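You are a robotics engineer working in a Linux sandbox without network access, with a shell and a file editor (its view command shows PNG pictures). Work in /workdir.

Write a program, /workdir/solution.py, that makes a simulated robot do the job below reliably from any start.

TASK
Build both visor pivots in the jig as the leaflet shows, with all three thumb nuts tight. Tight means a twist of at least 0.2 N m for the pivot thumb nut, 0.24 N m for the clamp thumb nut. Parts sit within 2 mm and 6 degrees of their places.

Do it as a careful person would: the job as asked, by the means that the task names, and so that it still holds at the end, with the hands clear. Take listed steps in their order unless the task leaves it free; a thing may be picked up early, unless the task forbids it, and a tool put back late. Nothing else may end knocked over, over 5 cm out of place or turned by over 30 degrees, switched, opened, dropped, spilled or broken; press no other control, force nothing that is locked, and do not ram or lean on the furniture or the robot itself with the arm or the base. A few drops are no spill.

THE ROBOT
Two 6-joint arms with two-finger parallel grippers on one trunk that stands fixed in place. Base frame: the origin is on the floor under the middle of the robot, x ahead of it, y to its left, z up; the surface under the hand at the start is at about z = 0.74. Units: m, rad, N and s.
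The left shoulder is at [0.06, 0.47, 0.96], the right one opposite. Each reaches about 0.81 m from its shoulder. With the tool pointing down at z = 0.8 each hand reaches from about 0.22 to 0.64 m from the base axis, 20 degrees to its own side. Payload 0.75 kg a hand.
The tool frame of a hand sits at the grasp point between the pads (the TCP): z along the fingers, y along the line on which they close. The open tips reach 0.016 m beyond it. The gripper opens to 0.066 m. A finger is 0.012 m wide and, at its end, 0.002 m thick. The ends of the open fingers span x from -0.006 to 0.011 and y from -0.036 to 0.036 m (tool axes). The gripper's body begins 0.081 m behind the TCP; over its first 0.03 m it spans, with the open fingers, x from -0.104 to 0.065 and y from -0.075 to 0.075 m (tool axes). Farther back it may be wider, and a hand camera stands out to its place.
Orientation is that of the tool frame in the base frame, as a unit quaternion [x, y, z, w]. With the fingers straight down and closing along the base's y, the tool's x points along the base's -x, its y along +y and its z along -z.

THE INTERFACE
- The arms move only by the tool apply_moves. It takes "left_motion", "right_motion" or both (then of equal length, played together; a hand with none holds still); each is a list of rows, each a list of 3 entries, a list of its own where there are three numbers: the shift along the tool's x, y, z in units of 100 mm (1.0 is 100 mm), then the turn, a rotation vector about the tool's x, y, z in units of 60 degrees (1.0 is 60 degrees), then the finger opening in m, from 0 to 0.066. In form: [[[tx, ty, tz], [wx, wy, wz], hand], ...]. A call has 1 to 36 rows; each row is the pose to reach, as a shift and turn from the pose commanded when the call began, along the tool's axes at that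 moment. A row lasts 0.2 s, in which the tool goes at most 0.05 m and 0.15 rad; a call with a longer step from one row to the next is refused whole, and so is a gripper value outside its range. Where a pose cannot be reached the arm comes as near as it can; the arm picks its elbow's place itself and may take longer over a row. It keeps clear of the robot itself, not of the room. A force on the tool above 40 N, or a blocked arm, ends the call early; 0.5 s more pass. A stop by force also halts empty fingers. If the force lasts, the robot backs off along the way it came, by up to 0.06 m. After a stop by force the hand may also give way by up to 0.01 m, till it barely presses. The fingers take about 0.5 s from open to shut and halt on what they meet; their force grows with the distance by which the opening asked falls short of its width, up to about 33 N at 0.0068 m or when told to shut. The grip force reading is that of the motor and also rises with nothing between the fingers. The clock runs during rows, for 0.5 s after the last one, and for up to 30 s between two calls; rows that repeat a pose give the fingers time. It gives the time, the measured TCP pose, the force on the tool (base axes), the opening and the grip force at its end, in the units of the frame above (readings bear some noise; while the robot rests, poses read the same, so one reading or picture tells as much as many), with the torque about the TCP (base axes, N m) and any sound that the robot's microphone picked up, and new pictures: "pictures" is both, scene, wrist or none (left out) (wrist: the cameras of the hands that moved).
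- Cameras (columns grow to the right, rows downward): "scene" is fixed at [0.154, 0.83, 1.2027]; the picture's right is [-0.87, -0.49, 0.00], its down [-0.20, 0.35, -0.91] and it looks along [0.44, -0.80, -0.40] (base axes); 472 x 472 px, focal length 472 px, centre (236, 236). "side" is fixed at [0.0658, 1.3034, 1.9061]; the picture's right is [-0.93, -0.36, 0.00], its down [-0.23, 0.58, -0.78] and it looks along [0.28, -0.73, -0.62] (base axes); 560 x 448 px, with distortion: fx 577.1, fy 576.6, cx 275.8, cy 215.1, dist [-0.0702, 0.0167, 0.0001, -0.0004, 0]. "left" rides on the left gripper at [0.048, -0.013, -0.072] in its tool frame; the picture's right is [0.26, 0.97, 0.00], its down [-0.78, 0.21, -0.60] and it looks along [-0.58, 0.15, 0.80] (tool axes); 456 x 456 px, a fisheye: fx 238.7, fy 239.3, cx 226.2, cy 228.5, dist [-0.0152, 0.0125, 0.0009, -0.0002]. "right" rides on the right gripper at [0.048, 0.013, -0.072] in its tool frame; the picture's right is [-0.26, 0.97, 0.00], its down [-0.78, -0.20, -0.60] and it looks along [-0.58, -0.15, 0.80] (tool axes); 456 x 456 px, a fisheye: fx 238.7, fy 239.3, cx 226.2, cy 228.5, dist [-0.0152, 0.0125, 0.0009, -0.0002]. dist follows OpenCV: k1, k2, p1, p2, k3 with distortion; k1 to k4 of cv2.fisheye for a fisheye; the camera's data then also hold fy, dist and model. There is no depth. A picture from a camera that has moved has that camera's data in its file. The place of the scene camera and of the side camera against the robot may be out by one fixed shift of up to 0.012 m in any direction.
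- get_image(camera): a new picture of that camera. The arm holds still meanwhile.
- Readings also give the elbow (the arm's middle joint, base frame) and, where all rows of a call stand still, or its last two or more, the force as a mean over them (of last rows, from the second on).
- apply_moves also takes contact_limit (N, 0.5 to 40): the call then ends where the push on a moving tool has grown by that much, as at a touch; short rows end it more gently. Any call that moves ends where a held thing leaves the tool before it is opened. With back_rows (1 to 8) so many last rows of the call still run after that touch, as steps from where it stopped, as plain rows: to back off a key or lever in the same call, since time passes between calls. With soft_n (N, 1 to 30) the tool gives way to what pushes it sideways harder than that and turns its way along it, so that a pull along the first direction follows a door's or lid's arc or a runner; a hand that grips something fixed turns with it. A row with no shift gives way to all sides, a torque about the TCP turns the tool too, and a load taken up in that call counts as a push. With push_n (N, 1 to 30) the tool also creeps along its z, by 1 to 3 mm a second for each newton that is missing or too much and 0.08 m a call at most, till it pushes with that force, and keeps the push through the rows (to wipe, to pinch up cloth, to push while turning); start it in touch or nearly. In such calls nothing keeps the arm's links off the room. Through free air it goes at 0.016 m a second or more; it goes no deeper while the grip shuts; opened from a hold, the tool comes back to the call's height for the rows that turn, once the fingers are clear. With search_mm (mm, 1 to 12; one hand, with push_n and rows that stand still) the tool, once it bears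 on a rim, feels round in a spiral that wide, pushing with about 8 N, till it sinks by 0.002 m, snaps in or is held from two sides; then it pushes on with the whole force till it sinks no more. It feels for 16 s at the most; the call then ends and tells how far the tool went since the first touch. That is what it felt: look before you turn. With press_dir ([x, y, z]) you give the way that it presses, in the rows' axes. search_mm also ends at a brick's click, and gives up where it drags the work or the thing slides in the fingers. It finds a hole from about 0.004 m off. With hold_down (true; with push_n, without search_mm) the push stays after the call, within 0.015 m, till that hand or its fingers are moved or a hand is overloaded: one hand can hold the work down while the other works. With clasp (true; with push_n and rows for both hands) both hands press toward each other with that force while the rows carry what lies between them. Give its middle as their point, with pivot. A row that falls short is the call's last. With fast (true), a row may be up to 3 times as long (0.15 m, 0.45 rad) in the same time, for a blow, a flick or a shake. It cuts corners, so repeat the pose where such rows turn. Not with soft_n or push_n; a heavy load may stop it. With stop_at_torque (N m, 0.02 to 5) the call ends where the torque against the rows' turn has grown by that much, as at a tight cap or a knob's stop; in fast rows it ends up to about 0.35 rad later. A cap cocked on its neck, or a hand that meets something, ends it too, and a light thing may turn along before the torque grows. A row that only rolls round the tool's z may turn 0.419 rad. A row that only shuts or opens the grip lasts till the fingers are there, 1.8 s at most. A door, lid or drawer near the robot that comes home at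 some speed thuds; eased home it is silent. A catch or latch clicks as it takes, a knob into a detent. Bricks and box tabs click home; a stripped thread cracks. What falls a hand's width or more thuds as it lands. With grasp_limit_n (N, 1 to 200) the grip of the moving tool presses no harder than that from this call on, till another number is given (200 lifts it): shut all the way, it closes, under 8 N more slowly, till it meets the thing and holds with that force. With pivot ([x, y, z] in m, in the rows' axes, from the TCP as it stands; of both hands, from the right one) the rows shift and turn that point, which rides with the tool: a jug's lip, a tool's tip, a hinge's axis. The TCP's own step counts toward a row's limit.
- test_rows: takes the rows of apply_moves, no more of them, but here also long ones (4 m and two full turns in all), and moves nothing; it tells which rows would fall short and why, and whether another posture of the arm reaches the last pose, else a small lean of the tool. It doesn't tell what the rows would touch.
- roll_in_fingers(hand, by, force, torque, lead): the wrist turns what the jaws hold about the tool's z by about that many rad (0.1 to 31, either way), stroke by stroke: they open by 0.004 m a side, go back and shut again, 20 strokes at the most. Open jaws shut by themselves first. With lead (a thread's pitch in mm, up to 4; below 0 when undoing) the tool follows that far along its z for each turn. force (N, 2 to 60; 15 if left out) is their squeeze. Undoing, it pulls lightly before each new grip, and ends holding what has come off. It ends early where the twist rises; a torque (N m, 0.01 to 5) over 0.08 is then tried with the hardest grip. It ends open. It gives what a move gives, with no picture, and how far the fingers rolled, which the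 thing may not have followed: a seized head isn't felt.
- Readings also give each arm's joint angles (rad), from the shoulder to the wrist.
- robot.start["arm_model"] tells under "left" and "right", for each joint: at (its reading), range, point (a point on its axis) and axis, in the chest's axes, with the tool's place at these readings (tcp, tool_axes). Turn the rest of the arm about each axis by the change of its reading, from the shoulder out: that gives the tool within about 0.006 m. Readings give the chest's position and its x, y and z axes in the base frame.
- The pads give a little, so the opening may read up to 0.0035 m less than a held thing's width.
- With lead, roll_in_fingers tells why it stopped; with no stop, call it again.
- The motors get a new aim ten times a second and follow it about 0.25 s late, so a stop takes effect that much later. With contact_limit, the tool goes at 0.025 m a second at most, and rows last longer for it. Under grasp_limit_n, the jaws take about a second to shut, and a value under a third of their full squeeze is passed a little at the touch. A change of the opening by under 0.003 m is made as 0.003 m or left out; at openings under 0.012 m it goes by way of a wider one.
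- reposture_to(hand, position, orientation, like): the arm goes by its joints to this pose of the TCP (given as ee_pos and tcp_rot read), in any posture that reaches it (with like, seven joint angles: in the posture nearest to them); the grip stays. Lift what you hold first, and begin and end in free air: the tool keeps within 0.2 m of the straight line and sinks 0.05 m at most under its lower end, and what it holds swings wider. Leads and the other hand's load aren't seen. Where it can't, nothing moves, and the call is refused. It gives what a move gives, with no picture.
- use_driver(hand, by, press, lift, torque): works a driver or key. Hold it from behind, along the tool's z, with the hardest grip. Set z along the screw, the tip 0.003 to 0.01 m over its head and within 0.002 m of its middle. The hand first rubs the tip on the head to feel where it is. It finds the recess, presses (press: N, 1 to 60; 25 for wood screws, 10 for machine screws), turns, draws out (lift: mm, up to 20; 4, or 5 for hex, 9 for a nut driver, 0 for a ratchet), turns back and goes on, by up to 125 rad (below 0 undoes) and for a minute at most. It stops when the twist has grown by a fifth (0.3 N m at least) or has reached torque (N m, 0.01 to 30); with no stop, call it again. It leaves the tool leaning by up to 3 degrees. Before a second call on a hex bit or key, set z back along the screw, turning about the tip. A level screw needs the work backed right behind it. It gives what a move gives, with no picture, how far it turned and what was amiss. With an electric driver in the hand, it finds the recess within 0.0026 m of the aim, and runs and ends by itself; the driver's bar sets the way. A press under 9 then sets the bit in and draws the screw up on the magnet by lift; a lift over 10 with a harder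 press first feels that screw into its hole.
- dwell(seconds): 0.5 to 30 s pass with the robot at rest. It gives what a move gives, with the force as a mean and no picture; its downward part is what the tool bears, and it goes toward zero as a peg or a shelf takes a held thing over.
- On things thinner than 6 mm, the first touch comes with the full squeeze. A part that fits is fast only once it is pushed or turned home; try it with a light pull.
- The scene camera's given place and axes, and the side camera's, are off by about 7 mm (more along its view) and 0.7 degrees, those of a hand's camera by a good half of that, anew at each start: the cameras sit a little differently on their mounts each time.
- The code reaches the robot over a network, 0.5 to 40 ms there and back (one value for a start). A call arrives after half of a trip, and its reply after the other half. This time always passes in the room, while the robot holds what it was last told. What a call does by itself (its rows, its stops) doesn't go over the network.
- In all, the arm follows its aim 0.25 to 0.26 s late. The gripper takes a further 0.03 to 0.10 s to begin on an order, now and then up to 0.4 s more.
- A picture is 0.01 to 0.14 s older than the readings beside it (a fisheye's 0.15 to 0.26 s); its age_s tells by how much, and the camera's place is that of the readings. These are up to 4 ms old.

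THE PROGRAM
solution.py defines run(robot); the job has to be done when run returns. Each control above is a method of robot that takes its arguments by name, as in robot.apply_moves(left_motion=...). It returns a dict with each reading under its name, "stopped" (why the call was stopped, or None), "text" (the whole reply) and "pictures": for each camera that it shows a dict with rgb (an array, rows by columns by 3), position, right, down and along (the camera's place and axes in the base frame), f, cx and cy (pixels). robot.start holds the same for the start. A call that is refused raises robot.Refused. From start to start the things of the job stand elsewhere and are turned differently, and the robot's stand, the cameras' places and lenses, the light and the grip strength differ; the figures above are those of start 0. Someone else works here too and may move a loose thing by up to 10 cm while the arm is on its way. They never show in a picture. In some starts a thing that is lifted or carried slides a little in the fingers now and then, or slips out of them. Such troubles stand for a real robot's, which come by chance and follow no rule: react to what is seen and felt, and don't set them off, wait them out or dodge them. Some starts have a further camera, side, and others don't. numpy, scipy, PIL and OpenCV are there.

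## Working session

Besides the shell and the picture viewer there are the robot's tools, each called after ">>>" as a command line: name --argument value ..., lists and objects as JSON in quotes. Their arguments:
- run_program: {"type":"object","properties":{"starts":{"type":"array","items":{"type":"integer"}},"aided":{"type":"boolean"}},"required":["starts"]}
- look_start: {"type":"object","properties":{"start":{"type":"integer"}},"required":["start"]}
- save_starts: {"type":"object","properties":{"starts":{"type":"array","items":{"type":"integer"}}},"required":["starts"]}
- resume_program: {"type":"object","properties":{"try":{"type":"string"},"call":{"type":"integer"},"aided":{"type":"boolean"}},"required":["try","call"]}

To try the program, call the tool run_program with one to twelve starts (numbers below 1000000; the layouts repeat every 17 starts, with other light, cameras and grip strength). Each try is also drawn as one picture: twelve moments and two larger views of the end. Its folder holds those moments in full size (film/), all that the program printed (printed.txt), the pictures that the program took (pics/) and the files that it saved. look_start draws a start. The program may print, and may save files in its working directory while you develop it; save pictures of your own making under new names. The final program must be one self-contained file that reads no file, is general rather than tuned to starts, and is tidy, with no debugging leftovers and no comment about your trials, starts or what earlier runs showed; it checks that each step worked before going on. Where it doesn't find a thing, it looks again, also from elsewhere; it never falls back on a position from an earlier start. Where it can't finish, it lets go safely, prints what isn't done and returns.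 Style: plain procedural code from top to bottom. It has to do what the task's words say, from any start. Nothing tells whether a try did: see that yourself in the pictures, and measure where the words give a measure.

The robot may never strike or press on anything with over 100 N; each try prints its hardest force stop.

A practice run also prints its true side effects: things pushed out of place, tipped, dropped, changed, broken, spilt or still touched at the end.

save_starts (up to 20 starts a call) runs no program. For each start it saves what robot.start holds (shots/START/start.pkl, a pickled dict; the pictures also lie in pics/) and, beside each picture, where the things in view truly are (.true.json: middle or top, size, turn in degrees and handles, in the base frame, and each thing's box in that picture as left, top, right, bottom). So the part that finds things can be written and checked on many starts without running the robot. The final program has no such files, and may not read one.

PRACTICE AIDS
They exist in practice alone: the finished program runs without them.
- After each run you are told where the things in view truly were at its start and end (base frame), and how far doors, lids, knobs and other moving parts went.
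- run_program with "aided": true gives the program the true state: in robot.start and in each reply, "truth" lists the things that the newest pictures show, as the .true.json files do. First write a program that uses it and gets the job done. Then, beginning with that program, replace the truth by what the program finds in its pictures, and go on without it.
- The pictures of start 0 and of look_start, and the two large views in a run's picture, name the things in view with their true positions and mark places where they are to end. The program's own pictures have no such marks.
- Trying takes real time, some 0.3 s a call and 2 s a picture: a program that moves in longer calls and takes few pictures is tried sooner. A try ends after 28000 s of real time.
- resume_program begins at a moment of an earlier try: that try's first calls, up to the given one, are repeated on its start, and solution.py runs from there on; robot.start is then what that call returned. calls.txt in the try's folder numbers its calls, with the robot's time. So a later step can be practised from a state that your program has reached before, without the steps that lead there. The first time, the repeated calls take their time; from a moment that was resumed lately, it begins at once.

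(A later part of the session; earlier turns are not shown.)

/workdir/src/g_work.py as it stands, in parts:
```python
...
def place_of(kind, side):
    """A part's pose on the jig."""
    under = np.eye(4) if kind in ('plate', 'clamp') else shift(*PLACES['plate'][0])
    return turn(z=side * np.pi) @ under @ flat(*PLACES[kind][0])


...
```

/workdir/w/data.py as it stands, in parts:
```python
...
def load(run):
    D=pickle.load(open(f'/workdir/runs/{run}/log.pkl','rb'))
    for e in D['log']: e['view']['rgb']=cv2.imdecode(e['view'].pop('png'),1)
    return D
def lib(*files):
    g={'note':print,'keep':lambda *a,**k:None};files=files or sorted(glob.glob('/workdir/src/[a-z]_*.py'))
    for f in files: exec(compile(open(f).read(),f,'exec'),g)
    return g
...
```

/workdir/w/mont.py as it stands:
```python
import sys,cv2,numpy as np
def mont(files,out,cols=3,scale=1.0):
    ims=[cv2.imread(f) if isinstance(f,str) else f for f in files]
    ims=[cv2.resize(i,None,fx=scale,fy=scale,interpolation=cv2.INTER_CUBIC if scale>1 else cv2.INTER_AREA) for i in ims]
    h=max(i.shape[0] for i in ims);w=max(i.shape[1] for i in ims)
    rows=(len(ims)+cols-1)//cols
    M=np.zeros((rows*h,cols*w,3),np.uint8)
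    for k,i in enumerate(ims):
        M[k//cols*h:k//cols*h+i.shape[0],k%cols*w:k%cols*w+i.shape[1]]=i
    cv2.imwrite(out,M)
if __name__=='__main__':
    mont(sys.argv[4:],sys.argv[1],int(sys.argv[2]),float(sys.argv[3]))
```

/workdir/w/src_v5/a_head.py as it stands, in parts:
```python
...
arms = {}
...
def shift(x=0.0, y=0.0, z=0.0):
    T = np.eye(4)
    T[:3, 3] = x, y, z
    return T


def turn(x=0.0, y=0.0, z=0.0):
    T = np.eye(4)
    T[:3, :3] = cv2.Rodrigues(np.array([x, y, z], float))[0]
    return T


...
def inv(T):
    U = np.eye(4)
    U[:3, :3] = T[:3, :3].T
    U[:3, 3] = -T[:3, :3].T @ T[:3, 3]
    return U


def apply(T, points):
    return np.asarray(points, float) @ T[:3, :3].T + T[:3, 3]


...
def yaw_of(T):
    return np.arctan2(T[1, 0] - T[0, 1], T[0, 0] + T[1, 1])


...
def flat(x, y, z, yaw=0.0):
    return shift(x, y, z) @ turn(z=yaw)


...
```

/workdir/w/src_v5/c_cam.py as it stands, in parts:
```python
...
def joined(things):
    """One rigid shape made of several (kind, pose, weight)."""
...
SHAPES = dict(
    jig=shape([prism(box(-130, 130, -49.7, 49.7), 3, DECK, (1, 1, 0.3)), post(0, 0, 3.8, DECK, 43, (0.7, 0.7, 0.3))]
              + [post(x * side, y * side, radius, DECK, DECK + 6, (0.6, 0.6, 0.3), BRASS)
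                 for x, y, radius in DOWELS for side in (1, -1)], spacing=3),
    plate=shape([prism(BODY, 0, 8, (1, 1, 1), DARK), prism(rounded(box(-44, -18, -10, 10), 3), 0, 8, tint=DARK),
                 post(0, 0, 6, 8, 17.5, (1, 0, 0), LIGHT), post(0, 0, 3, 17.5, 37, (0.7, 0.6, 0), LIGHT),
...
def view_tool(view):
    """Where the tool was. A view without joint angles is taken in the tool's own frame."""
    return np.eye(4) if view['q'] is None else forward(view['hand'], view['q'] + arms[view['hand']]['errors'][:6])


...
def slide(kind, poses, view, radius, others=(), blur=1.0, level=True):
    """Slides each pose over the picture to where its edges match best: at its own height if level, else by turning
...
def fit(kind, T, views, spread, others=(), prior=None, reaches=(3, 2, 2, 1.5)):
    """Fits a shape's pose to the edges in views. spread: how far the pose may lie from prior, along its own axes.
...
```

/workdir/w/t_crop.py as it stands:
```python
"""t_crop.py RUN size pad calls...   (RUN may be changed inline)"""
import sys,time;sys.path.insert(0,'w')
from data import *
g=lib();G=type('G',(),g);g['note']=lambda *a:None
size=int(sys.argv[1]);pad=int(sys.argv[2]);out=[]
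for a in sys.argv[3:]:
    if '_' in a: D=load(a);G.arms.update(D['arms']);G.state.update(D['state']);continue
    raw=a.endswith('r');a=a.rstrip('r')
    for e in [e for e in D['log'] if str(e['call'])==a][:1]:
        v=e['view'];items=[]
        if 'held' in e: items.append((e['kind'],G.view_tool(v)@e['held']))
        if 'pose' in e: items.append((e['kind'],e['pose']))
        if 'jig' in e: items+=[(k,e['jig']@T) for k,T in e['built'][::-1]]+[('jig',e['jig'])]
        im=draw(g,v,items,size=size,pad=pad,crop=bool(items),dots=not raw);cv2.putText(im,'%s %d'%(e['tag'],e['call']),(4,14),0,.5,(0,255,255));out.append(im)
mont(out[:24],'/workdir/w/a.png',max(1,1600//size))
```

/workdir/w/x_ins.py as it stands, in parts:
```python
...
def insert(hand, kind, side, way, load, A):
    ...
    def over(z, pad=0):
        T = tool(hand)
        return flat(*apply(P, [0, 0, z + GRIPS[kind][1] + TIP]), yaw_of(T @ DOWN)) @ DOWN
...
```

View /workdir/runs/028_start75/film.png

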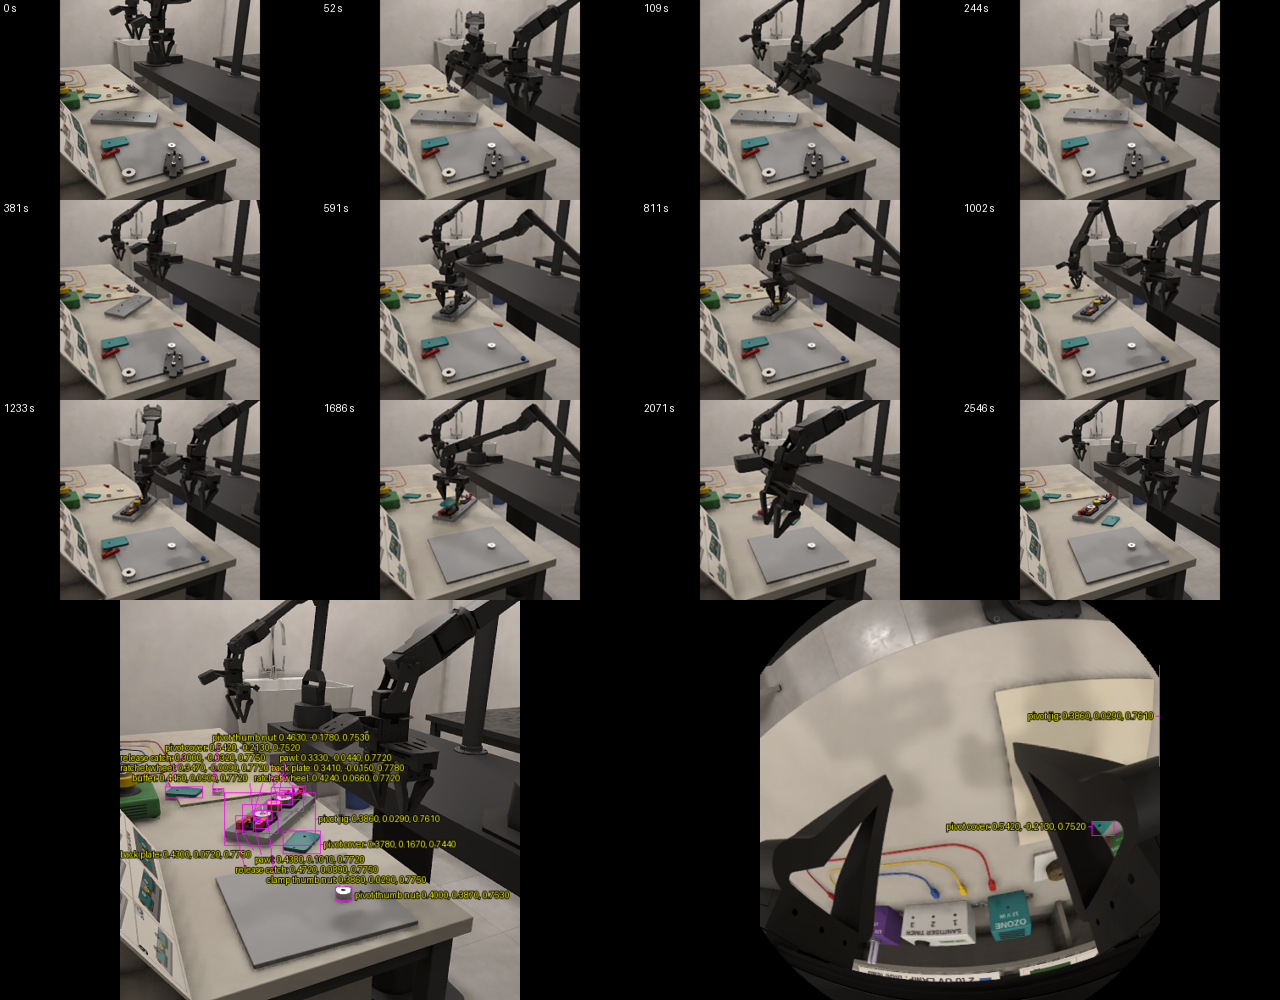

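```bash
cd /workdir; python w/dbg.py 028_start75 700 890 'found|next|again|arrive|risen|poise|sunk' | cut -c1-210
```

```text
700 p8.0 aim[-0.8 0] miss[0.3 0 -6] tilt[3 -16] Fz3.8 {i .7} {w .68}
701 home [0.3 -0.1 -0.6 3.5 -16.8 0.8] F [-1.4 -4.7 4.4]
705 placed catch [0.2 -0.1 0.5 11.2 -5.6 1.4] 0.74 {w .73}
705 TRUE catch 0 [1 -0.6 0 0 0 0] 0
705 1436s ===== ('wheel', 0)
706 placed pawl [0.3 0.1 -0.3 1.5 2.3 4.3] 0.84 {w .76}
706 TRUE pawl 0 [1.1 -0.5 0 0 0 0.7] 0
708 1445s examine wheel [377.6 -248 748 90.2 0] [747.5 3.3] True 0.66
711 take right wheel [-0.5 -1.1 0 0 0 0] 0.62
720 hover [4 0.5 33.8 -22.3 -3.7 3138.9] {i .6} {i[-0.1 -0.1 0.2 | -2 3 -0] .52} {w[0.1 -0.3 1.3 | 0 -0 2] .77}
723 p29.0 aim[0 0] miss[2.2 0.1 -4.7] tilt[-34 -6] Fz1.7 {i .56} {w .77}
728 p9.5 aim[0 0] miss[0.4 0.9 -4.8] tilt[14 -1] Fz2.7 {i[0.3 -0.5 -0.2 | 1 -10 -0] .49} {w .73}
729 home [0.2 0.9 -0.4 13.2 -2.7 3141.2] F [-3.1 -5.6 6.3]
733 placed wheel [0.2 0.1 -0.6 -1.5 5 0] 0.58 {w .73}
733 TRUE wheel 0 [1.2 -0.5 0 0 0 149] 0
733 1484s ===== ('wheel', 1)
735 placed pawl [0 0.1 1.4 10.1 1.7 -1.8] 0.79 {w .7}
735 TRUE pawl 1 [0.4 -0.1 0 0 0 -0.3] 0
738 1502s examine wheel [558.2 460.5 748 0 0] [745 3.1] True 0.7
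741 take left wheel [-1.7 0.4 0 0 0 0] 0.58
749 hover [-3.6 0.7 38.6 34.2 -3.6 -3140.8] {i[-0.5 0.2 0 | -0 8 0] .54} {i[0.2 0.3 0 | 1 19 0] .49} {w[-1.2 0.4 1.6 | 1 -4 1] .7}
752 p29.0 aim[0 0] miss[2.1 2.6 -4.4] tilt[-30 -8] Fz2.5 {i[-0.1 -0.1 0 | 1 18 -0] .54} {w[1.2 -0.2 0.1 | 1 0 0] .66}
759 p9.5 aim[0 0] miss[0 0.2 1.9] tilt[-12 -0] Fz8.8 {i[-0.2 -0.1 0.1 | -1 -6 0] .5} {w .62}
765 p9.5 aim[-0.8 0] miss[-2.4 -1.6 1.7] tilt[32 -12] Fz11.6 {i .55} {w[-1.6 0.1 0.1 | -1 -1 -2] .63}
769 p9.5 aim[-0.8 0] miss[-1.1 -1.1 1.7] tilt[-15 3] Fz8.6 {i[-0.3 0 0.2 | -0 9 -0] .51} {w .65}
775 p9.5 aim[0.8 -0.2] miss[4 1 -3.5] tilt[1 6] Fz2.9 {i .55} {w[3 0.2 -1.2 | -1 -4 -2] .52}
776 home [4.2 0.7 3 2.7 6.7 -3139.9] F [-3.1 3.1 8.1]
780 placed wheel [0.2 -0.1 -1.7 1.3 5.9 -0] 0.47 {w[-1.6 -0.6 1.3 | -4 5 3] .63}
780 TRUE wheel 1 [0.5 0.2 0 0 0 103] 0
780 1582s ===== ('cover', 1)
781 placed pawl [0.3 0.1 0.4 1.1 3 20.4] 0.82 {w[-0.2 -0.1 -1.2 | 3 -2 0] .64}
781 TRUE pawl 1 [-0.3 0.8 0 0 0 0.7] 0
786 1603s examine cover [568 290.8 748 178.2 0] [746.3 0.8] True 0.84
790 take left cover [0 -0.6 0 0.1 0 -4.5] 0.8
799 hover [3.7 1.3 26.4 4.9 -1.2 9.5] {i[1.5 -0.4 0.8 | 2 -13 18] .79} {i .85} {w[3 0.5 -1.3 | 1 0 -2] .62}
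803 p19.0 aim[0 0] miss[-0.8 -0.6 2.3] tilt[-7 -2] Fz8.4 {i .86} {w .62}
807 p19.0 aim[0.2 0] miss[0.3 -0.6 2] tilt[-4 3] Fz9.1 {i .85} {w .61}
813 p19.0 aim[0 0.2] miss[0.3 -0.6 2.4] tilt[-5 -3] Fz11.6 {i .86} {w .63}
817 p19.0 aim[0 0.4] miss[-0.3 0.2 2.3] tilt[-8 2] Fz10.5 {i .86} {w .61}
822 p19.0 aim[1 0.2] miss[1.6 -1.2 2.4] tilt[-0 -0] Fz8.8 {i .85} {w .62}
829 p19.0 aim[0.8 0.4] miss[0.5 -0.6 2.5] tilt[-4 1] Fz9.9 {i .86} {w .61}
833 p19.0 aim[0.8 0.4] miss[0.5 -0.8 2.5] tilt[-8 -0] Fz12.8 {i .86} {w .62}
838 p19.0 aim[0.8 0.4] miss[0.2 -0.3 2.4] tilt[-2 0] Fz6.6 {i .85} {w .62}
841 p19.0 aim[1 0.4] miss[1.2 -0.7 1.2] tilt[-10 5] Fz13.6 {i .87} {w .63}
844 p19.0 aim[0.8 0.6] miss[0.6 -0.1 1.1] tilt[-3 -0] Fz15.1 {i .85} {w .64}
848 p19.0 aim[-1.2 0.4] miss[-2 -0.6 0.9] tilt[-5 -2] Fz8 {i .86} {w .66}
854 p19.0 aim[-1.2 0.4] miss[-1.6 0.2 0.5] tilt[-3 -1] Fz5.7 {i .86} {w .68}
859 p19.0 aim[1 0.6] miss[3.7 1.1 -4.9] tilt[6 -2] Fz2.1 {i .88} {w[2.2 0.3 -1.3 | 0 -3 -4] .63}
868 p6.0 aim[0 0] miss[2.7 0.1 -2] tilt[4 -32] Fz5.5 {i[0.2 0 0 | -2 -29 -2] .85} {w .61}
876 p6.0 aim[0 -0.4] miss[2.7 -0.1 -1.3] tilt[-2 -18] Fz3.3 {i .84} {w .61}
883 p6.0 aim[0 0.8] miss[2.6 0.8 1.9] tilt[-1 -16] Fz6.6 {i .81} {w .62}
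890 p6.0 aim[0 -1] miss[2.7 -1.3 1.6] tilt[-1 -25] Fz7 {i .82} {w .62}
890 1815s MISHAP the cover does not go onto its pin
```

```bash
cd /workdir; export OMP_NUM_THREADS=1 OPENBLAS_NUM_THREADS=1; python w/t_crop.py 520 60 028_start75 735 749 752 803 854 868; sed -n 1,8p runs/028_start75/dbg.txt | cut -c1-250;  cat src/c_cam.py
```

```text
[22 38s] mount left [ 1.1 -3.8  1.9  0.8  0.1 -0.4] 0.98
[22 38s] mount right [ 0.2 -4.9  4.1  1.3 -0.3 -1.3] 0.97
[42 109s] calibration 21 [6.9 2.7 3.3 2.7 3.9 2.4 1.6 2.4 3.1 1.4 1.9 1.6 6.4 1.3 2.  4.3 5.2 4.  2.4 5.4 3.2]
[42 109s] left [ 15.3  -5.9  12.8 -62.6  21.3  13.    0.1   0.1  -0.2  -3.8  -0.1  -0.9]
[42 109s] right [ -0.4  -5.7   3.1  21.6   6.9 -71.6  -0.6  -0.2  -0.8   2.5   2.8   0.6]
[42 109s] found catch [ 431.2 -356.2  752. ] 0.77
[42 109s] found catch [577.5 345.  752. ] 0.72
[42 109s]   next catch 0.25


# ---------------------------------------------------------------- shapes

def circle(x, y, radius, count=20):
    angles = (np.arange(count) + 0.5) * 2 * np.pi / count
    return np.c_[np.cos(angles), np.sin(angles)] * radius / np.cos(np.pi / count) + [x, y]


def box(x0, x1, y0, y1):
    return np.array([[x1, y1], [x0, y1], [x0, y0], [x1, y0]], float)


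def rounded(corners, radius):
    corners, points = np.array(corners, float), []
    for before, corner, after in zip(np.roll(corners, 1, 0), corners, np.roll(corners, -1, 0)):
        a, b = unit(corner - before), unit(after - corner)
        bend = np.arccos(a @ b)
        centre = corner - a * radius * np.tan(bend / 2) + radius * np.array([-a[1], a[0]])
        angles = np.arctan2(-a[0], a[1]) + bend * np.linspace(0, 1, 5)
        points += list(centre + radius * np.c_[np.cos(angles), np.sin(angles)])
    return np.array(points)


def solid(corners):
    """A convex body as its planes: rows (n, d) with n.p + d <= 0 inside."""
    return np.unique(ConvexHull(corners).equations.round(5), axis=0)


def depth_in(planes, points):
    """How far points lie inside a convex body (below zero: outside)."""
    return -(points @ planes[:, :3].T + planes[:, 3]).max(-1)


def blocked(planes, points, eye):
    """Which of the sight lines from points to the eye pass through a convex body."""
    room = -(points @ planes[:, :3].T + planes[:, 3] + 0.15)
    rate = (eye - points) @ planes[:, :3].T
    t = room / np.where(abs(rate) < 1e-9, 1e-9, rate)
    return np.where(rate < 0, t, 0).max(1).clip(0) < np.where(rate >= 0, t, 1).min(1).clip(None, 1)


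def prism(outline, bottom, top, weights=(1, 1, 0.5), tint=(0, 0, 0)):
    """An upright convex body, the weights of its top, upright and bottom edges, and the colour that sets it off."""
    return outline, bottom, top, weights, tint


def shape(prisms, holes=(), spacing=1.5, **facts):
    """A thing made of prisms, with holes (x, y, radius) through the first.

    Each point on its edges is a row: place, tangent, the normals of its two faces, weight, whether it shows only
    on the outline, and tint."""
    corners = [np.r_[np.c_[o, np.full(len(o), z0)], np.c_[o, np.full(len(o), z1)]] for o, z0, z1, _, _ in prisms]
    solids, up, rows = [solid(c) for c in corners], np.array([0, 0, 1.0]), []
    for outline, z0, z1, weights, tint in prisms:
        ring = np.c_[outline, np.zeros(len(outline))]
        sides = np.roll(ring, -1, 0) - ring
        outward = np.cross(unit(sides), up)
        for j, (corner, side) in enumerate(zip(ring, sides)):
            count = max(1, round(norm(side) / spacing))
            for k in (np.arange(count) + 0.5) / count:
                rows.append(np.r_[corner + side * k + up * z1, unit(side), outward[j], up, weights[0], 0, tint])
                rows.append(np.r_[corner + side * k + up * z0, unit(side), outward[j], -up, weights[2], 0, tint])
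            for z in np.arange(z0 + 1, z1, spacing):
                rows.append(np.r_[corner + up * z, up, outward[j], outward[j - 1], weights[1],
                                  outward[j] @ outward[j - 1] > 0.75, tint])
    rows = np.array([row for row in rows if row[12] > 0])
    for planes in solids:
        for sign in (0.3, -0.3):
            rows = rows[depth_in(planes, rows[:, :3] + sign * unit(rows[:, 6:9] - rows[:, 9:12])) < 0.15]
    for x, y, radius in holes:
        for rim in circle(0, 0, 1, 14):
            rim = unit(np.r_[rim, 0])
            for z, face in ((prisms[0][2], up), (prisms[0][1], -up)):
                rows = np.r_[rows, [np.r_[[x, y, z] + rim * radius, np.cross(rim, up), face, face, 1.5, np.zeros(4)]]]
    corners = np.concatenate(corners)
    return dict(facts, solids=solids, edges=rows, corners=corners, hull=solid(corners), height=prisms[0][2],
                middle=(corners.min(0) + corners.max(0)) / 2 * [1, 1, 0] + up * prisms[0][2] / 2,
                size=norm(np.ptp(corners[:, :2], axis=0)) / 2 / (1.414 if facts.get('round') else 1))


def joined(things):
    """One rigid shape made of several (kind, pose, weight)."""
    edges, solids = [], []
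    for kind, T, weight in things:
        rows = SHAPES[kind]['edges'].copy()
        rows[:, 12] *= weight
        rows[:, :12] = (rows[:, :12].reshape(-1, 3) @ T[:3, :3].T).reshape(-1, 12)
        rows[:, :3] += T[:3, 3]
        edges.append(rows)
        solids += [planes @ inv(T) for planes in SHAPES[kind]['solids']]
    return dict(edges=np.concatenate(edges), solids=solids)


def post(x, y, radius, bottom, top, weights=(1, 1, 0.5), tint=(0, 0, 0)):
    return prism(circle(x, y, radius, 12), bottom, top, weights, tint)


LIGHT, DARK, BRASS = (1, 1, 1), (-1, -1, -1), (1, 0.5, -1.5)
RED, ORANGE, YELLOW, TEAL, BLUE = (2, -1, -1), (2, 0, -2), (1, 1, -2), (-2, 1, 1), (-2, 0, 2)
DECK = 19.0            # height of the jig's top
DOWELS = (37, -21, 2.8), (98, 2, 2.3)
PINS = (30, -16, 2.95), (50, -16, 1.9), (32, 2, 1.9), (47, 16, 2.4)
BODY = rounded([(60, 25), (-24, 28), (-24, -28), (60, -25)], 8)
SHAPES = dict(
    jig=shape([prism(box(-130, 130, -49.7, 49.7), 3, DECK, (1, 1, 0.3)), post(0, 0, 3.8, DECK, 43, (0.7, 0.7, 0.3))]
              + [post(x * side, y * side, radius, DECK, DECK + 6, (0.6, 0.6, 0.3), BRASS)
                 for x, y, radius in DOWELS for side in (1, -1)], spacing=3),
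    plate=shape([prism(BODY, 0, 8, (1, 1, 1), DARK), prism(rounded(box(-44, -18, -10, 10), 3), 0, 8, tint=DARK),
                 post(0, 0, 6, 8, 17.5, (1, 0, 0), LIGHT), post(0, 0, 3, 17.5, 37, (0.7, 0.6, 0), LIGHT),
                 post(-17, 21, 3.4, 8, 18, (0.2, 0.2, 0), DARK), post(56, 0, 3.4, 8, 18, (0.1, 0.2, 0), DARK),
                 post(56, 0, 2, 18, 24, (0.6, 0.2, 0), LIGHT), prism(box(23, 34.5, 23.5, 25.6), 8, 12, (0, 0, 0))]
                + [post(x, y, radius, 8, 16, (1, 0, 0), LIGHT) for x, y, radius in PINS], spacing=2),
    clamp=shape([prism(circle(0, 0, 15.4, 48), 0, 16, tint=YELLOW)], [(0, 0, 4.5)], round=True),
    pawl=shape([prism(np.array([(6.7, 5.9), (-20.4, 5.9), (-33.3, 2), (-33.3, -2), (-20.4, -5.9), (6.7, -5.9)]), 0, 9,
                      tint=ORANGE)], [(0, 0, 2.86)], spacing=1.2),
    buffer=shape([prism(circle(0, 0, 6.25, 28), 0, 9, tint=BLUE)], [(0, 0, 2.4)], round=True),
    catch=shape([prism(box(-8, 48, -6, 6), 0, 9, tint=RED), prism(box(36, 48, -6, 6), 9, 16, tint=RED)],
                [(0, 0, 3.2), (20, 0, 2.3)]),
    wheel=shape([prism(circle(0, 0, 17.8, 54), 0, 9)], [(0, 0, 6.35)], round=True),
    cover=shape([prism(BODY, 0, 8, tint=TEAL)], [(0, 0, 3.5), (56, 0, 2.35)], spacing=2),
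    nut=shape([prism(circle(0, 0, 12.2, 44), 0, 11)], [(0, 0, 3.4)], round=True),
    board=shape([prism(box(-125, 125, -120, 120), 0, 8)], spacing=5))

# One finger, on the side of +y with its pad at y = 0: the blade and its root.
FINGER = [np.array([(x, y, z) for z, xs, ys in levels for x in xs for y in ys]) for levels in (
    [(TIP, (-0.7, 9), (0, 2.5)), (-38, (-20, 20), (5, 26))],
    [(-36, (-19, 20), (4, 28)), (-50, (-24, 29), (5, 42)), (-75, (-45, 20), (5, 60))])]


def fingertips():
    """The edges of the wide open fingers that stand out against the table."""
    rows, toward = [], np.array([0.5, 0, -0.87])
    for side in (1, -1):
        for a, b, out, count in (((9, 2.5, TIP), (14.3, 13.2, -10), (0.2, 0.2, 0.1), 20),
                                 ((9, 0, TIP), (-0.7, 0, TIP), (0, -0.2, 0), 12),
                                 ((-0.7, 0, TIP), (-9.8, 2.5, -10), (0, -0.2, 0), 20)):
            a, b = (np.add(end, [0, OPEN / 2, 0]) * [1, side, 1] for end in (a, b))
            out = np.multiply(out, [1, side, 1])
            rows += [np.r_[a + (b - a) * k, unit(b - a), out + toward, out - toward, 1, 0, DARK]
                     for k in np.linspace(0.15, 0.9, count)]
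    return dict(edges=np.array(rows), solids=[])


SHAPES['fingers'] = fingertips()


# ---------------------------------------------------------------- cameras

def picture_pose(picture):
    T = shift(*1000 * np.array(picture['position']))
    T[:3, :3] = Rotation.from_matrix(np.transpose([picture['right'], picture['down'], picture['along']])).as_matrix()
    return T


def take_view(hand):
    """The picture of this hand in the last reply, with all that is needed to place it."""
    if state['reply']['stopped'] or hand not in (state['reply'].get('pictures') or ()):
        set_fingers(hand, arms[hand]['opening'], pictures='wrist')
    picture = state['reply']['pictures'][hand]
    lens = picture['f'], picture.get('fy', picture['f']), picture['cx'], picture['cy'], np.array(picture['dist'])
    return dict(hand=hand, rgb=np.array(picture['rgb']), lens=lens, q=read_joints(hand), gap=gap_of(hand))


def look_from(hand, goal):
    travel(hand, goal, rest=1, pictures='wrist')
    return take_view(hand)


def mount(hand, errors=None):
    errors = arms[hand]['errors'] if errors is None else errors
    return shift(*errors[6:9]) @ arms[hand]['mount'] @ turn(*errors[9:])


def view_tool(view):
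    """Where the tool was. A view without joint angles is taken in the tool's own frame."""
    return np.eye(4) if view['q'] is None else forward(view['hand'], view['q'] + arms[view['hand']]['errors'][:6])


def camera(view):
    return view_tool(view) @ mount(view['hand'])


def project(view, points):
    """Pixels of points that are given in the camera's frame."""
    fx, fy, cx, cy, k = view['lens']
    r = np.maximum(np.hypot(points[..., 0], points[..., 1]), 1e-9)
    angle = np.arctan2(r, points[..., 2])
    scale = angle * np.polyval([k[3], k[2], k[1], k[0], 1], np.minimum(angle, 1.4) ** 2) / r
    return np.stack([fx * points[..., 0] * scale + cx, fy * points[..., 1] * scale + cy], -1)


def rays(view, pixels):
    """Directions, in the camera's frame, in which pixels look."""
    fx, fy, cx, cy, k = view['lens']
    xy = (np.asarray(pixels, float) - [cx, cy]) / [fx, fy]
    bent = angle = np.maximum(norm(xy), 1e-9)
    for _ in range(4):
        angle = bent / np.polyval([k[3], k[2], k[1], k[0], 1], angle ** 2)
    return np.concatenate([xy * (np.sin(angle) / bent)[..., None], np.cos(angle)[..., None]], -1)


def prepare(view):
    """Adds to a view which of its pixels see past the hand, and the strength and direction of its edges."""
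    if 'free' in view:
        return view
    rows, columns = view['rgb'].shape[:2]
    pixels = np.stack(np.meshgrid(np.arange(0.5, columns, 2), np.arange(0.5, rows, 2)), -1)
    M = mount(view['hand'])
    far = apply(M, 200 * rays(view, pixels.reshape(-1, 2)))
    hidden = (far[:, 2] < M[2, 3] + 35) | (norm(pixels - view['lens'][2:4]).ravel() > 250)
    for side in (1, -1):
        for piece in FINGER:
            hidden |= blocked(solid((piece + [0, view['gap'] / 2, 0]) * [1, side, 1]), far, M[:3, 3])
    hidden = np.pad(hidden.reshape(pixels.shape[:2])[1:-1, 1:-1], 1, constant_values=True).astype(np.uint8)
    hidden = cv2.resize(hidden, (columns, rows), interpolation=cv2.INTER_NEAREST)
    view['free'] = cv2.dilate(hidden, cv2.getStructuringElement(cv2.MORPH_ELLIPSE, (7, 7))) == 0
    view['sharp'] = cv2.GaussianBlur(view['rgb'].astype(np.float32), (0, 0), 0.6)
    view['grain'] = edge_grain(view['sharp']) * view['free'][..., None]
    return view


def edge_grain(image):
    """For each pixel, (cos, sin) of twice the direction across its edge, as long as the edge is clear (0 to 1)."""
    image = cv2.GaussianBlur(image, (0, 0), 0.7)
    level = cv2.GaussianBlur(image.mean(2), (0, 0), 3)[..., None] + 25
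    gx, gy = (cv2.Sobel(image, -1, *d) / 8 / level for d in ((1, 0), (0, 1)))
    grain = np.dstack([(gx * gx - gy * gy).sum(2), (2 * gx * gy).sum(2)])
    return grain / (norm(grain)[..., None] + 0.04 ** 2)


def sample(image, pixels, how=cv2.INTER_LINEAR):
    pixels = pixels.astype(np.float32)
    return cv2.remap(image, pixels[..., 0], pixels[..., 1], how)


def is_free(view, pixels):
    rows, columns = view['free'].shape
    return view['free'][pixels[..., 1].clip(0, rows - 1).astype(int), pixels[..., 0].clip(0, columns - 1).astype(int)]


# ---------------------------------------------------------------- fitting shapes to pictures

def visible_edges(kind, T, view, others=(), C=None):
    """The rows of a shape's edges that a view shows, each tint turned into the fall in colour across its edge:
    from the thing to what lies behind it, or from a top to the darker wall under it."""
    C = camera(view) if C is None else C
    eye, rows = apply(inv(T), C[:3, 3]), SHAPES[kind]['edges']
    first, second = (((eye - rows[:, :3]) * rows[:, k:k + 3]).sum(1) > 0 for k in (6, 9))
    one, two = ((np.cross(rows[:, 3:6], rows[:, :3] - eye) * rows[:, k:k + 3]).sum(1, keepdims=True) for k in (6, 9))
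    fall = np.where((first != second)[:, None], np.sign(one + two) * rows[:, 14:],
                    np.sign(one - two) * (rows[:, 11:12] > 0.9))
    rows = np.c_[rows[:, :14], fall][np.where(rows[:, 13] > 0, first != second, first | second)]
    for other, U in [(kind, T)] * (len(SHAPES[kind]['solids']) > 1) + list(others):
        points, eye = apply(inv(U) @ T, rows[:, :3]), apply(inv(U), C[:3, 3])
        rows = rows[~np.any([blocked(planes, points, eye) for planes in SHAPES[other]['solids']], 0)]
    return rows


def in_picture(rows, view, U):
    """Pixels of edge points and the directions across their edges; U is the shape's pose to the camera."""
    pixels = project(view, apply(U, rows[:, :3]))
    along = unit(project(view, apply(U, rows[:, :3] + 0.1 * rows[:, 3:6])) - pixels)
    return pixels, np.c_[along[:, 1], -along[:, 0]]


def slide(kind, poses, view, radius, others=(), blur=1.0, level=True):
    """Slides each pose over the picture to where its edges match best: at its own height if level, else by turning
    it about the camera. Gives (score, pose), the best first."""
    grain = cv2.GaussianBlur(prepare(view)['grain'], (0, 0), blur)
    line = np.arange(-radius, radius + 0.1, max(1.0, blur))
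    offsets = np.stack(np.meshgrid(line, line), -1).reshape(-1, 2)
    C, found = camera(view), []
    for T in poses:
        rows = visible_edges(kind, T, view, others, C)
        if len(rows) < 8:
            continue
        pixels, n = in_picture(rows, view, inv(C) @ T)
        wanted = np.c_[n[:, 0] ** 2 - n[:, 1] ** 2, 2 * n[:, 0] * n[:, 1]] * rows[:, 12:13]
        scores = np.einsum('pok,pk->o', sample(grain, pixels[:, None] + offsets), wanted) / rows[:, 12].sum()
        middle = np.median(pixels, 0).clip(0, view['free'].shape[::-1])
        a, b = rays(view, [middle, middle + offsets[scores.argmax()]])
        if level:
            a, b = np.array([a, b]) @ C[:3, :3].T
            drop = apply(T, rows[:, :3])[:, 2].mean() - C[2, 3]
            found.append((scores.max(), shift(*(b / b[2] - a / a[2]) * drop) @ T))
        else:
            found.append((scores.max(), C @ turn(*np.cross(a, b)) @ inv(C) @ T))
    return sorted(found, key=lambda pair: -pair[0])


def find_edges(rows, view, U, reach):
    """For each edge point: its direction across, the pixel of the edge found within reach, and how clear that is."""
    pixels, n = in_picture(rows, view, U)
    line = np.arange(-reach - 1, reach + 1.01, 0.25)
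    across = pixels[:, None] + line[:, None] * n[:, None]
    colours = sum(sample(view['sharp'], across + k * n[:, None, ::-1] * [1, -1], cv2.INTER_CUBIC) for k in (-0.6, 0.6))
    rise = (colours[:, 4:] - colours[:, :-4]) / (colours.mean((1, 2), keepdims=True) + 50)
    strength = norm(rise) * np.where((rise * rows[:, None, 14:]).sum(2) > 0, 0.35, 1)
    line, middle = line[3:-3], strength[:, 1:-1]
    merit = np.sqrt(middle) * (middle >= strength[:, 2:]) * (middle >= strength[:, :-2])
    merit = merit * np.exp(-0.5 * (line / reach) ** 2)
    best, each = merit.argmax(1), np.arange(len(rows))
    a, b, c = (strength[each, best + k] for k in range(3))
    found = pixels + n * (line[best] + 0.25 * (0.5 * (a - c) / np.minimum(a - 2 * b + c, -1e-9)).clip(-1, 1))[:, None]
    free = is_free(view, pixels)
    return n, found, (merit.max(1) > 0) * free * b * b / (b * b + 0.045 ** 2), free


def fit(kind, T, views, spread, others=(), prior=None, reaches=(3, 2, 2, 1.5)):
    """Fits a shape's pose to the edges in views. spread: how far the pose may lie from prior, along its own axes.
    Each view after the first may be shifted a little against it.

    Gives the pose, a score from 0 to 1, the share of its edges in sight, and the information on the pose."""
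    prior = T if prior is None else prior
    cameras = [camera(prepare(view)) for view in views]
    shifts = np.zeros((len(views), 3))
    firmness = np.diag(1 / np.square(np.r_[spread, [0.001] * 3, [0.8] * (3 * len(views) - 3)]))
    for reach in reaches:
        matches = []
        for k, (view, C) in enumerate(zip(views, cameras)):
            rows = visible_edges(kind, T, view, others, C)
            if len(rows):
                matches.append((k, view, rows) + find_edges(rows, view, inv(C) @ T @ shift(*shifts[k]), reach))
        for _ in range(3):
            information, pull, sums = 0 * firmness, np.zeros(len(firmness)), np.full(3, 1e-6)
            for k, view, rows, n, found, clear, free in matches:
                U = inv(cameras[k]) @ T @ shift(*shifts[k])
                pixels = project(view, apply(U, rows[:, :3]))
                miss = ((found - pixels) * n).sum(1)
                G = 100 * ((project(view, apply(U, rows[:, :3] + 0.01 * np.eye(3)[:, None])) - pixels) * n).sum(2).T
                J = np.c_[G, np.cross(rows[:, :3], G), np.kron(np.eye(len(views))[k], G)]
                weight = rows[:, 12] * clear / (1 + (miss / (0.35 * reach)) ** 2) ** 2
                information += J.T @ (J * weight[:, None])
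                pull += J.T @ (weight * miss)
                sums += rows[:, 12] @ np.c_[clear * np.exp(-miss ** 2), free, np.ones(len(rows))]
            d = np.linalg.solve(information + firmness, pull - firmness @ np.r_[unstep(inv(prior) @ T), shifts.ravel()])
            T, shifts = T @ step(d[:6]), shifts + d[6:].reshape(-1, 3)
    return dict(pose=T, score=sums[0] / max(sums[1], 15), seen=sums[1] / sums[2], information=information[:6, :6])
```

View /workdir/w/a.png

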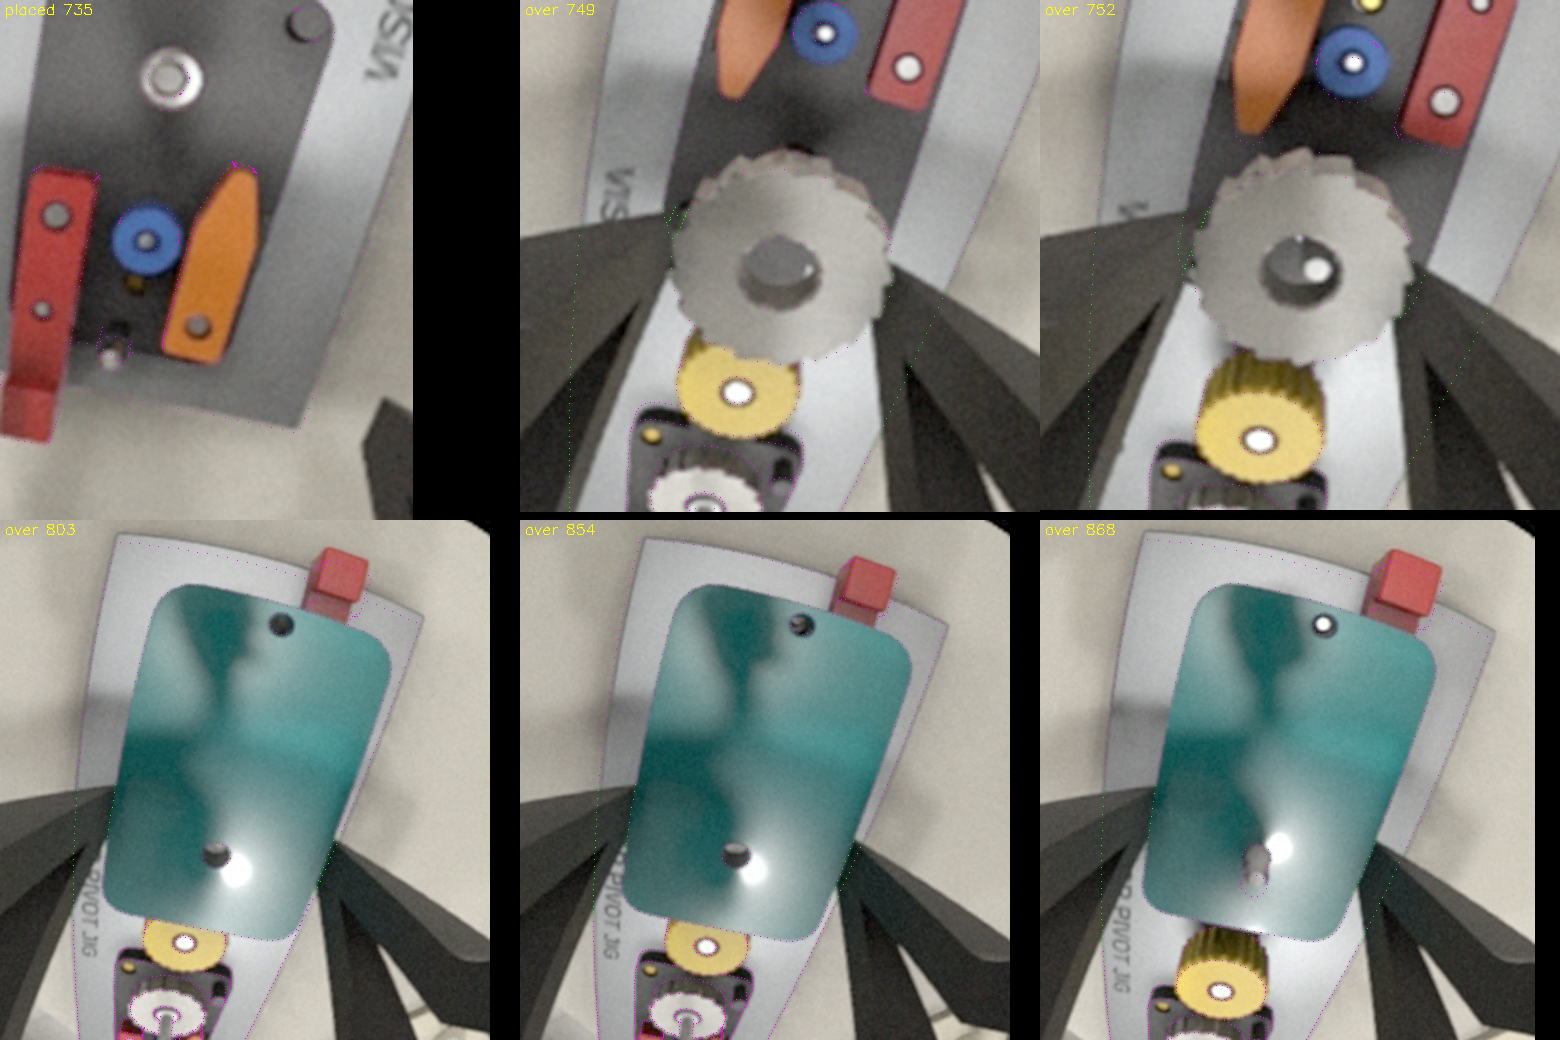

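```bash
cd /workdir; export OMP_NUM_THREADS=1 OPENBLAS_NUM_THREADS=1; cat > w/mk_pecks.py <<'E'
"""collects peck views with their outcome -> w/pecks/RUN.pkl"""
import sys,re,os;sys.path.insert(0,'w')
from data import *
os.makedirs('w/pecks',exist_ok=True)
for r in sys.argv[1:]:
    r=r.split('/')[-1]
    D=pickle.load(open(f'runs/{r}/log.pkl','rb'));ev=[];side=None
    for l in open(f'runs/{r}/dbg.txt'):
        m=re.match(r'\[(\d+) (\d+)s\] *(.*)',l)
        if not m: continue
        c,t=int(m[1]),m[3]
        if t.startswith('====='): kind,side=eval(t[6:])
        if t.startswith('peck'):
            p=[np.array(x.split(),float) for x in re.findall(r'\[(.*?)\]',t)]
            ev.append(dict(call=c,kind=kind,side=side,level=float(t.split()[1]),miss=p[1],Fz=p[3][2]))
        if t.startswith(('home','MISHAP')): ev.append(dict(call=c,end=t[:4]))
    out=[];over=[e for e in D['log'] if e['tag']=='over']
    for a,b in zip(ev,ev[1:]):
        if 'end' in a: continue
        a['next']=b.get('end') or ('same' if b['level']==a['level'] else 'lower')
        k=[i for i,e in enumerate(over) if e['call']==a['call']]
        if not k: continue
        e=over[k[0]];a.update(view=e['view'],held=e['held'],jig=e['jig'],built=e['built'],before=over[k[0]-1]['jig'],truth=e['truth'])
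        out.append(a)
    pickle.dump(dict(arms=D['arms'],pecks=out),open(f'w/pecks/{r}.pkl','wb'));print(r,len(out),end='; ')
E
python w/mk_pecks.py runs/018_* runs/028_*
python - <<'E'
import pickle,glob,numpy as np
np.set_printoptions(suppress=True,precision=2,linewidth=200)
P=[dict(p,run=f[8:-4]) for f in sorted(glob.glob('w/pecks/*.pkl')) for p in pickle.load(open(f,'rb'))['pecks']]
for key in sorted(set((p['kind'],p['level']) for p in P)):
    Q=[p for p in P if (p['kind'],p['level'])==key]
    rest=np.array([p['miss'][2] for p in Q if p['next']=='same' and p['Fz']>6]);ok=np.array([p['miss'] for p in Q if p['next'] in('home','lower')])
    print(key,len(Q),'ok',len(ok),'rest z',len(rest),np.percentile(rest,[0,10,50,90,100]) if len(rest) else '','ok xy rms',np.sqrt((ok[:,:2]**2).mean(0)),'max',abs(ok[:,:2]).max(0),'z',np.percentile(ok[:,2],[0,10,50,90,100]))
E
```

```text
018_start41 26; 018_start42 24; 018_start43 23; 018_start44 23; 018_start45 22; 018_start48 25; 018_start50 39; 018_start51 37; 018_start52 28; 018_start54 25; 018_start55 27; 018_start57 39; 028_start60 21; 028_start61 23; 028_start62 22; 028_start63 33; 028_start64 5; 028_start65 26; 028_start66 25; 028_start68 6; 028_start70 29; 028_start72 28; 028_start73 26; 028_start75 87; ('buffer', 8.0) 58 ok 44 rest z 10 [-2.7  -2.61 -1.65 -0.86 -0.5 ] ok xy rms [0.48 0.45] max [1.2 1.2] z [-6.   -5.4  -4.55 -3.53 -2.3 ]
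('catch', 8.0) 71 ok 44 rest z 16 [-1.5  -1.15 -0.1   1.85  2.  ] ok xy rms [0.55 0.42] max [1.1 0.9] z [-6.   -5.57 -4.5  -3.33 -2.7 ]
('clamp', 15.5) 30 ok 25 rest z 3 [-1.9  -1.76 -1.2   0.    0.3 ] ok xy rms [0.52 0.59] max [1.2 1.3] z [-6.3  -5.62 -4.2  -3.4  -2.6 ]
('cover', 6.0) 89 ok 42 rest z 16 [-1.8   0.15  1.05  1.85  2.7 ] ok xy rms [0.93 0.53] max [2.4 1.2] z [-5.2  -4.99 -4.2  -3.4  -2.2 ]
('cover', 19.0) 119 ok 47 rest z 63 [-0.2  0.6  1.   2.5  2.6] ok xy rms [1.33 0.75] max [3.7 1.4] z [-7.2  -6.14 -4.8  -3.6  -3.2 ]
('nut', 11.0) 53 ok 40 rest z 7 [-1.7  -1.28 -0.9   0.22  0.7 ] ok xy rms [0.53 0.55] max [1.5 1.6] z [-6.2  -5.   -4.05 -3.2  -2.7 ]
('pawl', 8.0) 63 ok 45 rest z 14 [-2.3 -2.2 -1.  -0.5  1. ] ok xy rms [0.54 0.43] max [2.  1.2] z [-7.   -5.62 -4.1  -3.34 -2.9 ]
('plate', 6.0) 84 ok 48 rest z 31 [-0.1  0.6  1.   2.2  2.3] ok xy rms [1.04 0.49] max [3.3 1. ] z [-5.7  -5.3  -4.45 -3.67 -3.5 ]
('wheel', 9.5) 58 ok 44 rest z 7 [-0.4  -0.4   1.7   1.98  2.1 ] ok xy rms [0.92 0.53] max [4.  1.1] z [-7.3  -5.4  -4.1  -3.33 -2.2 ]
('wheel', 29.0) 44 ok 44 rest z 0  ok xy rms [1.91 1.71] max [4.4 2.9] z [-8.7  -7.14 -5.1  -3.86 -3.5 ]
```

```bash
cd /workdir; export OMP_NUM_THREADS=1 OPENBLAS_NUM_THREADS=1; cat > w/t_weights.py <<'E'
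import sys,time;sys.path.insert(0,'w')
from data import *
np.set_printoptions(precision=2)
g=lib();G=type('G',(),g);g['note']=lambda *a:None
kinds=sys.argv[1].split(',');variants=[eval(v) for v in sys.argv[2:]]
def work(view,jig,built,hold,side,wj,wn,wc,wf,sz=1,st=.005,radius=14):
    others=[(hold[0],G.view_tool(view)@hold[1])]
    sg=1 if side==0 else -1
    def w(kind,T):
        if kind=='clamp': return wc
        if T[0,3]*sg<0: return wf
        return 1 if kind=='plate' else wn
    G.SHAPES['work']=G.joined([('jig',np.eye(4),wj if len(built)>1 else 1)]+[(k,T,w(k,T)) for k,T in built])
    jig,spread=G.flat(*jig[:2,3],G.TABLE,G.yaw_of(jig)),[5,5,sz,st,st,.05]
    starts=[jig@G.turn(z=a) for a in np.arange(-(radius//10),radius//10+1)*.02]
    start=G.slide('work',starts,view,radius,others,blur=1+radius/20)[0][1]
    r=max((G.fit('work',start@G.shift(*d),[view],spread,others,start,reaches=(3,2)) for d in ((0,0),(2.5,0),(-2.5,0),(0,2),(0,-2))),key=lambda r:r['score'])
    return G.fit('work',r['pose'],[view],spread,others,start,reaches=(2,1.5,1.5))
R={i:[] for i in range(len(variants))}
for f in sorted(glob.glob('w/pecks/*.pkl')):
    D=pickle.load(open(f,'rb'));G.arms.update(D['arms']);n={}
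    for p in D['pecks']:
        if p['kind'] not in kinds: continue
        ok=p['next'] in('home','lower');rest=p['next']=='same' and p['Fz']>6 and p['level']>(18 if p['kind']=='cover' else 0) and p['level']<25
        if not(ok or rest) or p['level']>25: continue
        n[ok,p['side']]=n.get((ok,p['side']),0)+1
        if n[ok,p['side']]>(3 if ok else 2): continue
        v=p['view'];v['rgb']=cv2.imdecode(v.pop('png'),1);hole=56 if (p['kind'],p['level'])==('cover',6) else 10*(p['kind']=='catch')
        for i,var in enumerate(variants):
            r=work(v,p['before'],p['built'],(p['kind'],p['held']),p['side'],*var)
            E=G.inv(r['pose']@G.place_of(p['kind'],p['side']))@G.view_tool(v)@p['held']
            R[i].append((ok,*(G.apply(E,[hole,0,0])-[hole,0,p['level']]),r['score'],f[8:-4],p['call']))
for i,var in enumerate(variants):
    A=np.array([r[:5] for r in R[i]],float);ok=A[A[:,0]==1];re=A[A[:,0]==0]
    print(var,'ok',len(ok),'mean',ok[:,1:3].mean(0),'sd',ok[:,1:3].std(0),'max',abs(ok[:,1:3]).max(0),'n>1.5',(abs(ok[:,1:3]).max(1)>1.5).sum(),'| rest z',len(re),re[:,3].mean().round(2),re[:,3].std().round(2),re[:,3].max().round(1),'score',A[:,4].min().round(2),np.median(A[:,4]).round(2))
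    print('     ',[(r[5][4:],r[6],round(float(r[1]),1),round(float(r[2]),1)) for r in R[i] if r[0] and max(abs(r[1]),abs(r[2]))>1.7][:10])
E
(time python w/t_weights.py cover "(.3,.3,.3,.3)" "(.5,1,.3,0.02)" "(1,1,.5,.1)" > w/o1.txt 2>&1 &) ; python w/t_weights.py cover "(.3,1,.3,.05)" "(.3,1,.3,.05,.3,.002)" "(.15,1,.3,.02)" > w/o2.txt 2>&1; sleep 15; cat w/o1.txt w/o2.txt
```

```text
(0.3, 0.3, 0.3, 0.3) ok 89 mean [ 0.68 -0.01] sd [0.94 0.66] max [3.69 1.39] n>1.5 17 | rest z 20 0.79 0.57 2.3 score 0.55 0.69
      [('start42', 598, 2.0, 0.3), ('start48', 623, 1.8, 0.4), ('start50', 481, 2.0, -0.7), ('start51', 802, 2.2, -0.2), ('start55', 821, 2.4, -0.9), ('start55', 874, 1.9, 1.0), ('start55', 881, 2.3, 0.4), ('start65', 656, 1.8, 0.6), ('start72', 937, 1.8, 0.5), ('start73', 944, 2.2, -0.7)]
(0.5, 1, 0.3, 0.02) ok 89 mean [ 0.37 -0.07] sd [0.8  0.65] max [2.64 1.85] n>1.5 9 | rest z 20 0.85 0.52 1.6 score 0.44 0.68
      [('start41', 882, 2.6, -0.2), ('start60', 859, 0.7, 1.9), ('start63', 693, 1.7, 0.0), ('start70', 723, -2.6, -0.5), ('start73', 985, 1.8, 0.3)]
(1, 1, 0.5, 0.1) ok 89 mean [ 0.52 -0.07] sd [0.81 0.69] max [2.83 1.84] n>1.5 10 | rest z 20 0.78 0.48 2.0 score 0.55 0.7
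      [('start42', 598, 1.9, 1.0), ('start55', 881, 2.8, -0.1), ('start60', 859, 0.7, 1.8), ('start72', 937, 1.7, 0.5), ('start73', 985, 1.7, 0.3)]
(0.3, 1, 0.3, 0.05) ok 89 mean [ 0.37 -0.06] sd [0.78 0.61] max [2.69 1.52] n>1.5 7 | rest z 20 0.65 0.47 1.4 score 0.39 0.67
      [('start41', 874, 2.5, 0.9), ('start70', 723, -2.7, -0.5), ('start72', 937, 1.8, 0.0), ('start73', 985, 1.8, 0.3)]
(0.3, 1, 0.3, 0.05, 0.3, 0.002) ok 89 mean [ 0.52 -0.04] sd [1.09 0.64] max [4.58 1.64] n>1.5 13 | rest z 20 1.13 0.43 2.2 score 0.38 0.62
      [('start41', 882, 2.5, 1.0), ('start42', 598, 3.2, 1.2), ('start51', 802, 3.0, -0.3), ('start51', 923, 2.7, 0.0), ('start55', 874, 4.6, 1.1), ('start70', 723, -2.4, -0.5), ('start72', 937, 1.8, 0.1), ('start73', 985, 1.8, 0.3), ('start75', 859, 3.9, 0.6)]
(0.15, 1, 0.3, 0.02) ok 89 mean [ 0.35 -0.04] sd [0.85 0.6 ] max [4.5 1.4] n>1.5 5 | rest z 20 0.74 0.59 2.3 score 0.35 0.66
      [('start41', 874, 2.2, 0.9), ('start41', 882, 2.6, 1.0), ('start55', 874, 4.5, 1.0), ('start70', 723, -2.8, -0.5), ('start72', 937, 1.8, 0.0)]
real	2m12.462s
user	2m11.125s
sys	0m0.460s
```

```bash
cd /workdir; export OMP_NUM_THREADS=1 OPENBLAS_NUM_THREADS=1; (python w/t_weights.py cover "(.3,1,.3,.05,2,.01)" "(.4,1,.6,.08,1,.005)" "(.4,1,.6,.08,2,.005)" "(.4,1,.6,.08,1,.012)" "(.4,.6,.6,.08,1,.005)" > w/o1.txt 2>&1 &) ; python w/t_weights.py wheel,nut,catch "(.3,.3,.3,.3)" "(.3,1,.3,.05)" "(.4,1,.6,.08,2,.01)" > w/o2.txt 2>&1; sleep 25; cat w/o1.txt w/o2.txt
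```

```text
(0.3, 0.3, 0.3, 0.3) ok 128 mean [ 0.09 -0.12] sd [0.69 0.49] max [4.   1.61] n>1.5 3 | rest z 24 0.0 1.14 2.1 score 0.52 0.67
      [('start75', 775, 4.0, 1.0)]
(0.3, 1, 0.3, 0.05) ok 128 mean [ 0.02 -0.14] sd [0.6  0.46] max [2.11 1.53] n>1.5 4 | rest z 24 -0.08 1.35 2.6 score 0.48 0.67
      [('start44', 710, -1.8, -0.3), ('start75', 775, 2.1, 0.6)]
(0.4, 1, 0.6, 0.08, 2, 0.01) ok 128 mean [ 0.01 -0.14] sd [0.62 0.46] max [2.11 1.56] n>1.5 5 | rest z 24 -0.12 1.33 2.3 score 0.52 0.68
      [('start44', 710, -1.9, -0.4), ('start75', 775, 2.1, 0.6)]
```

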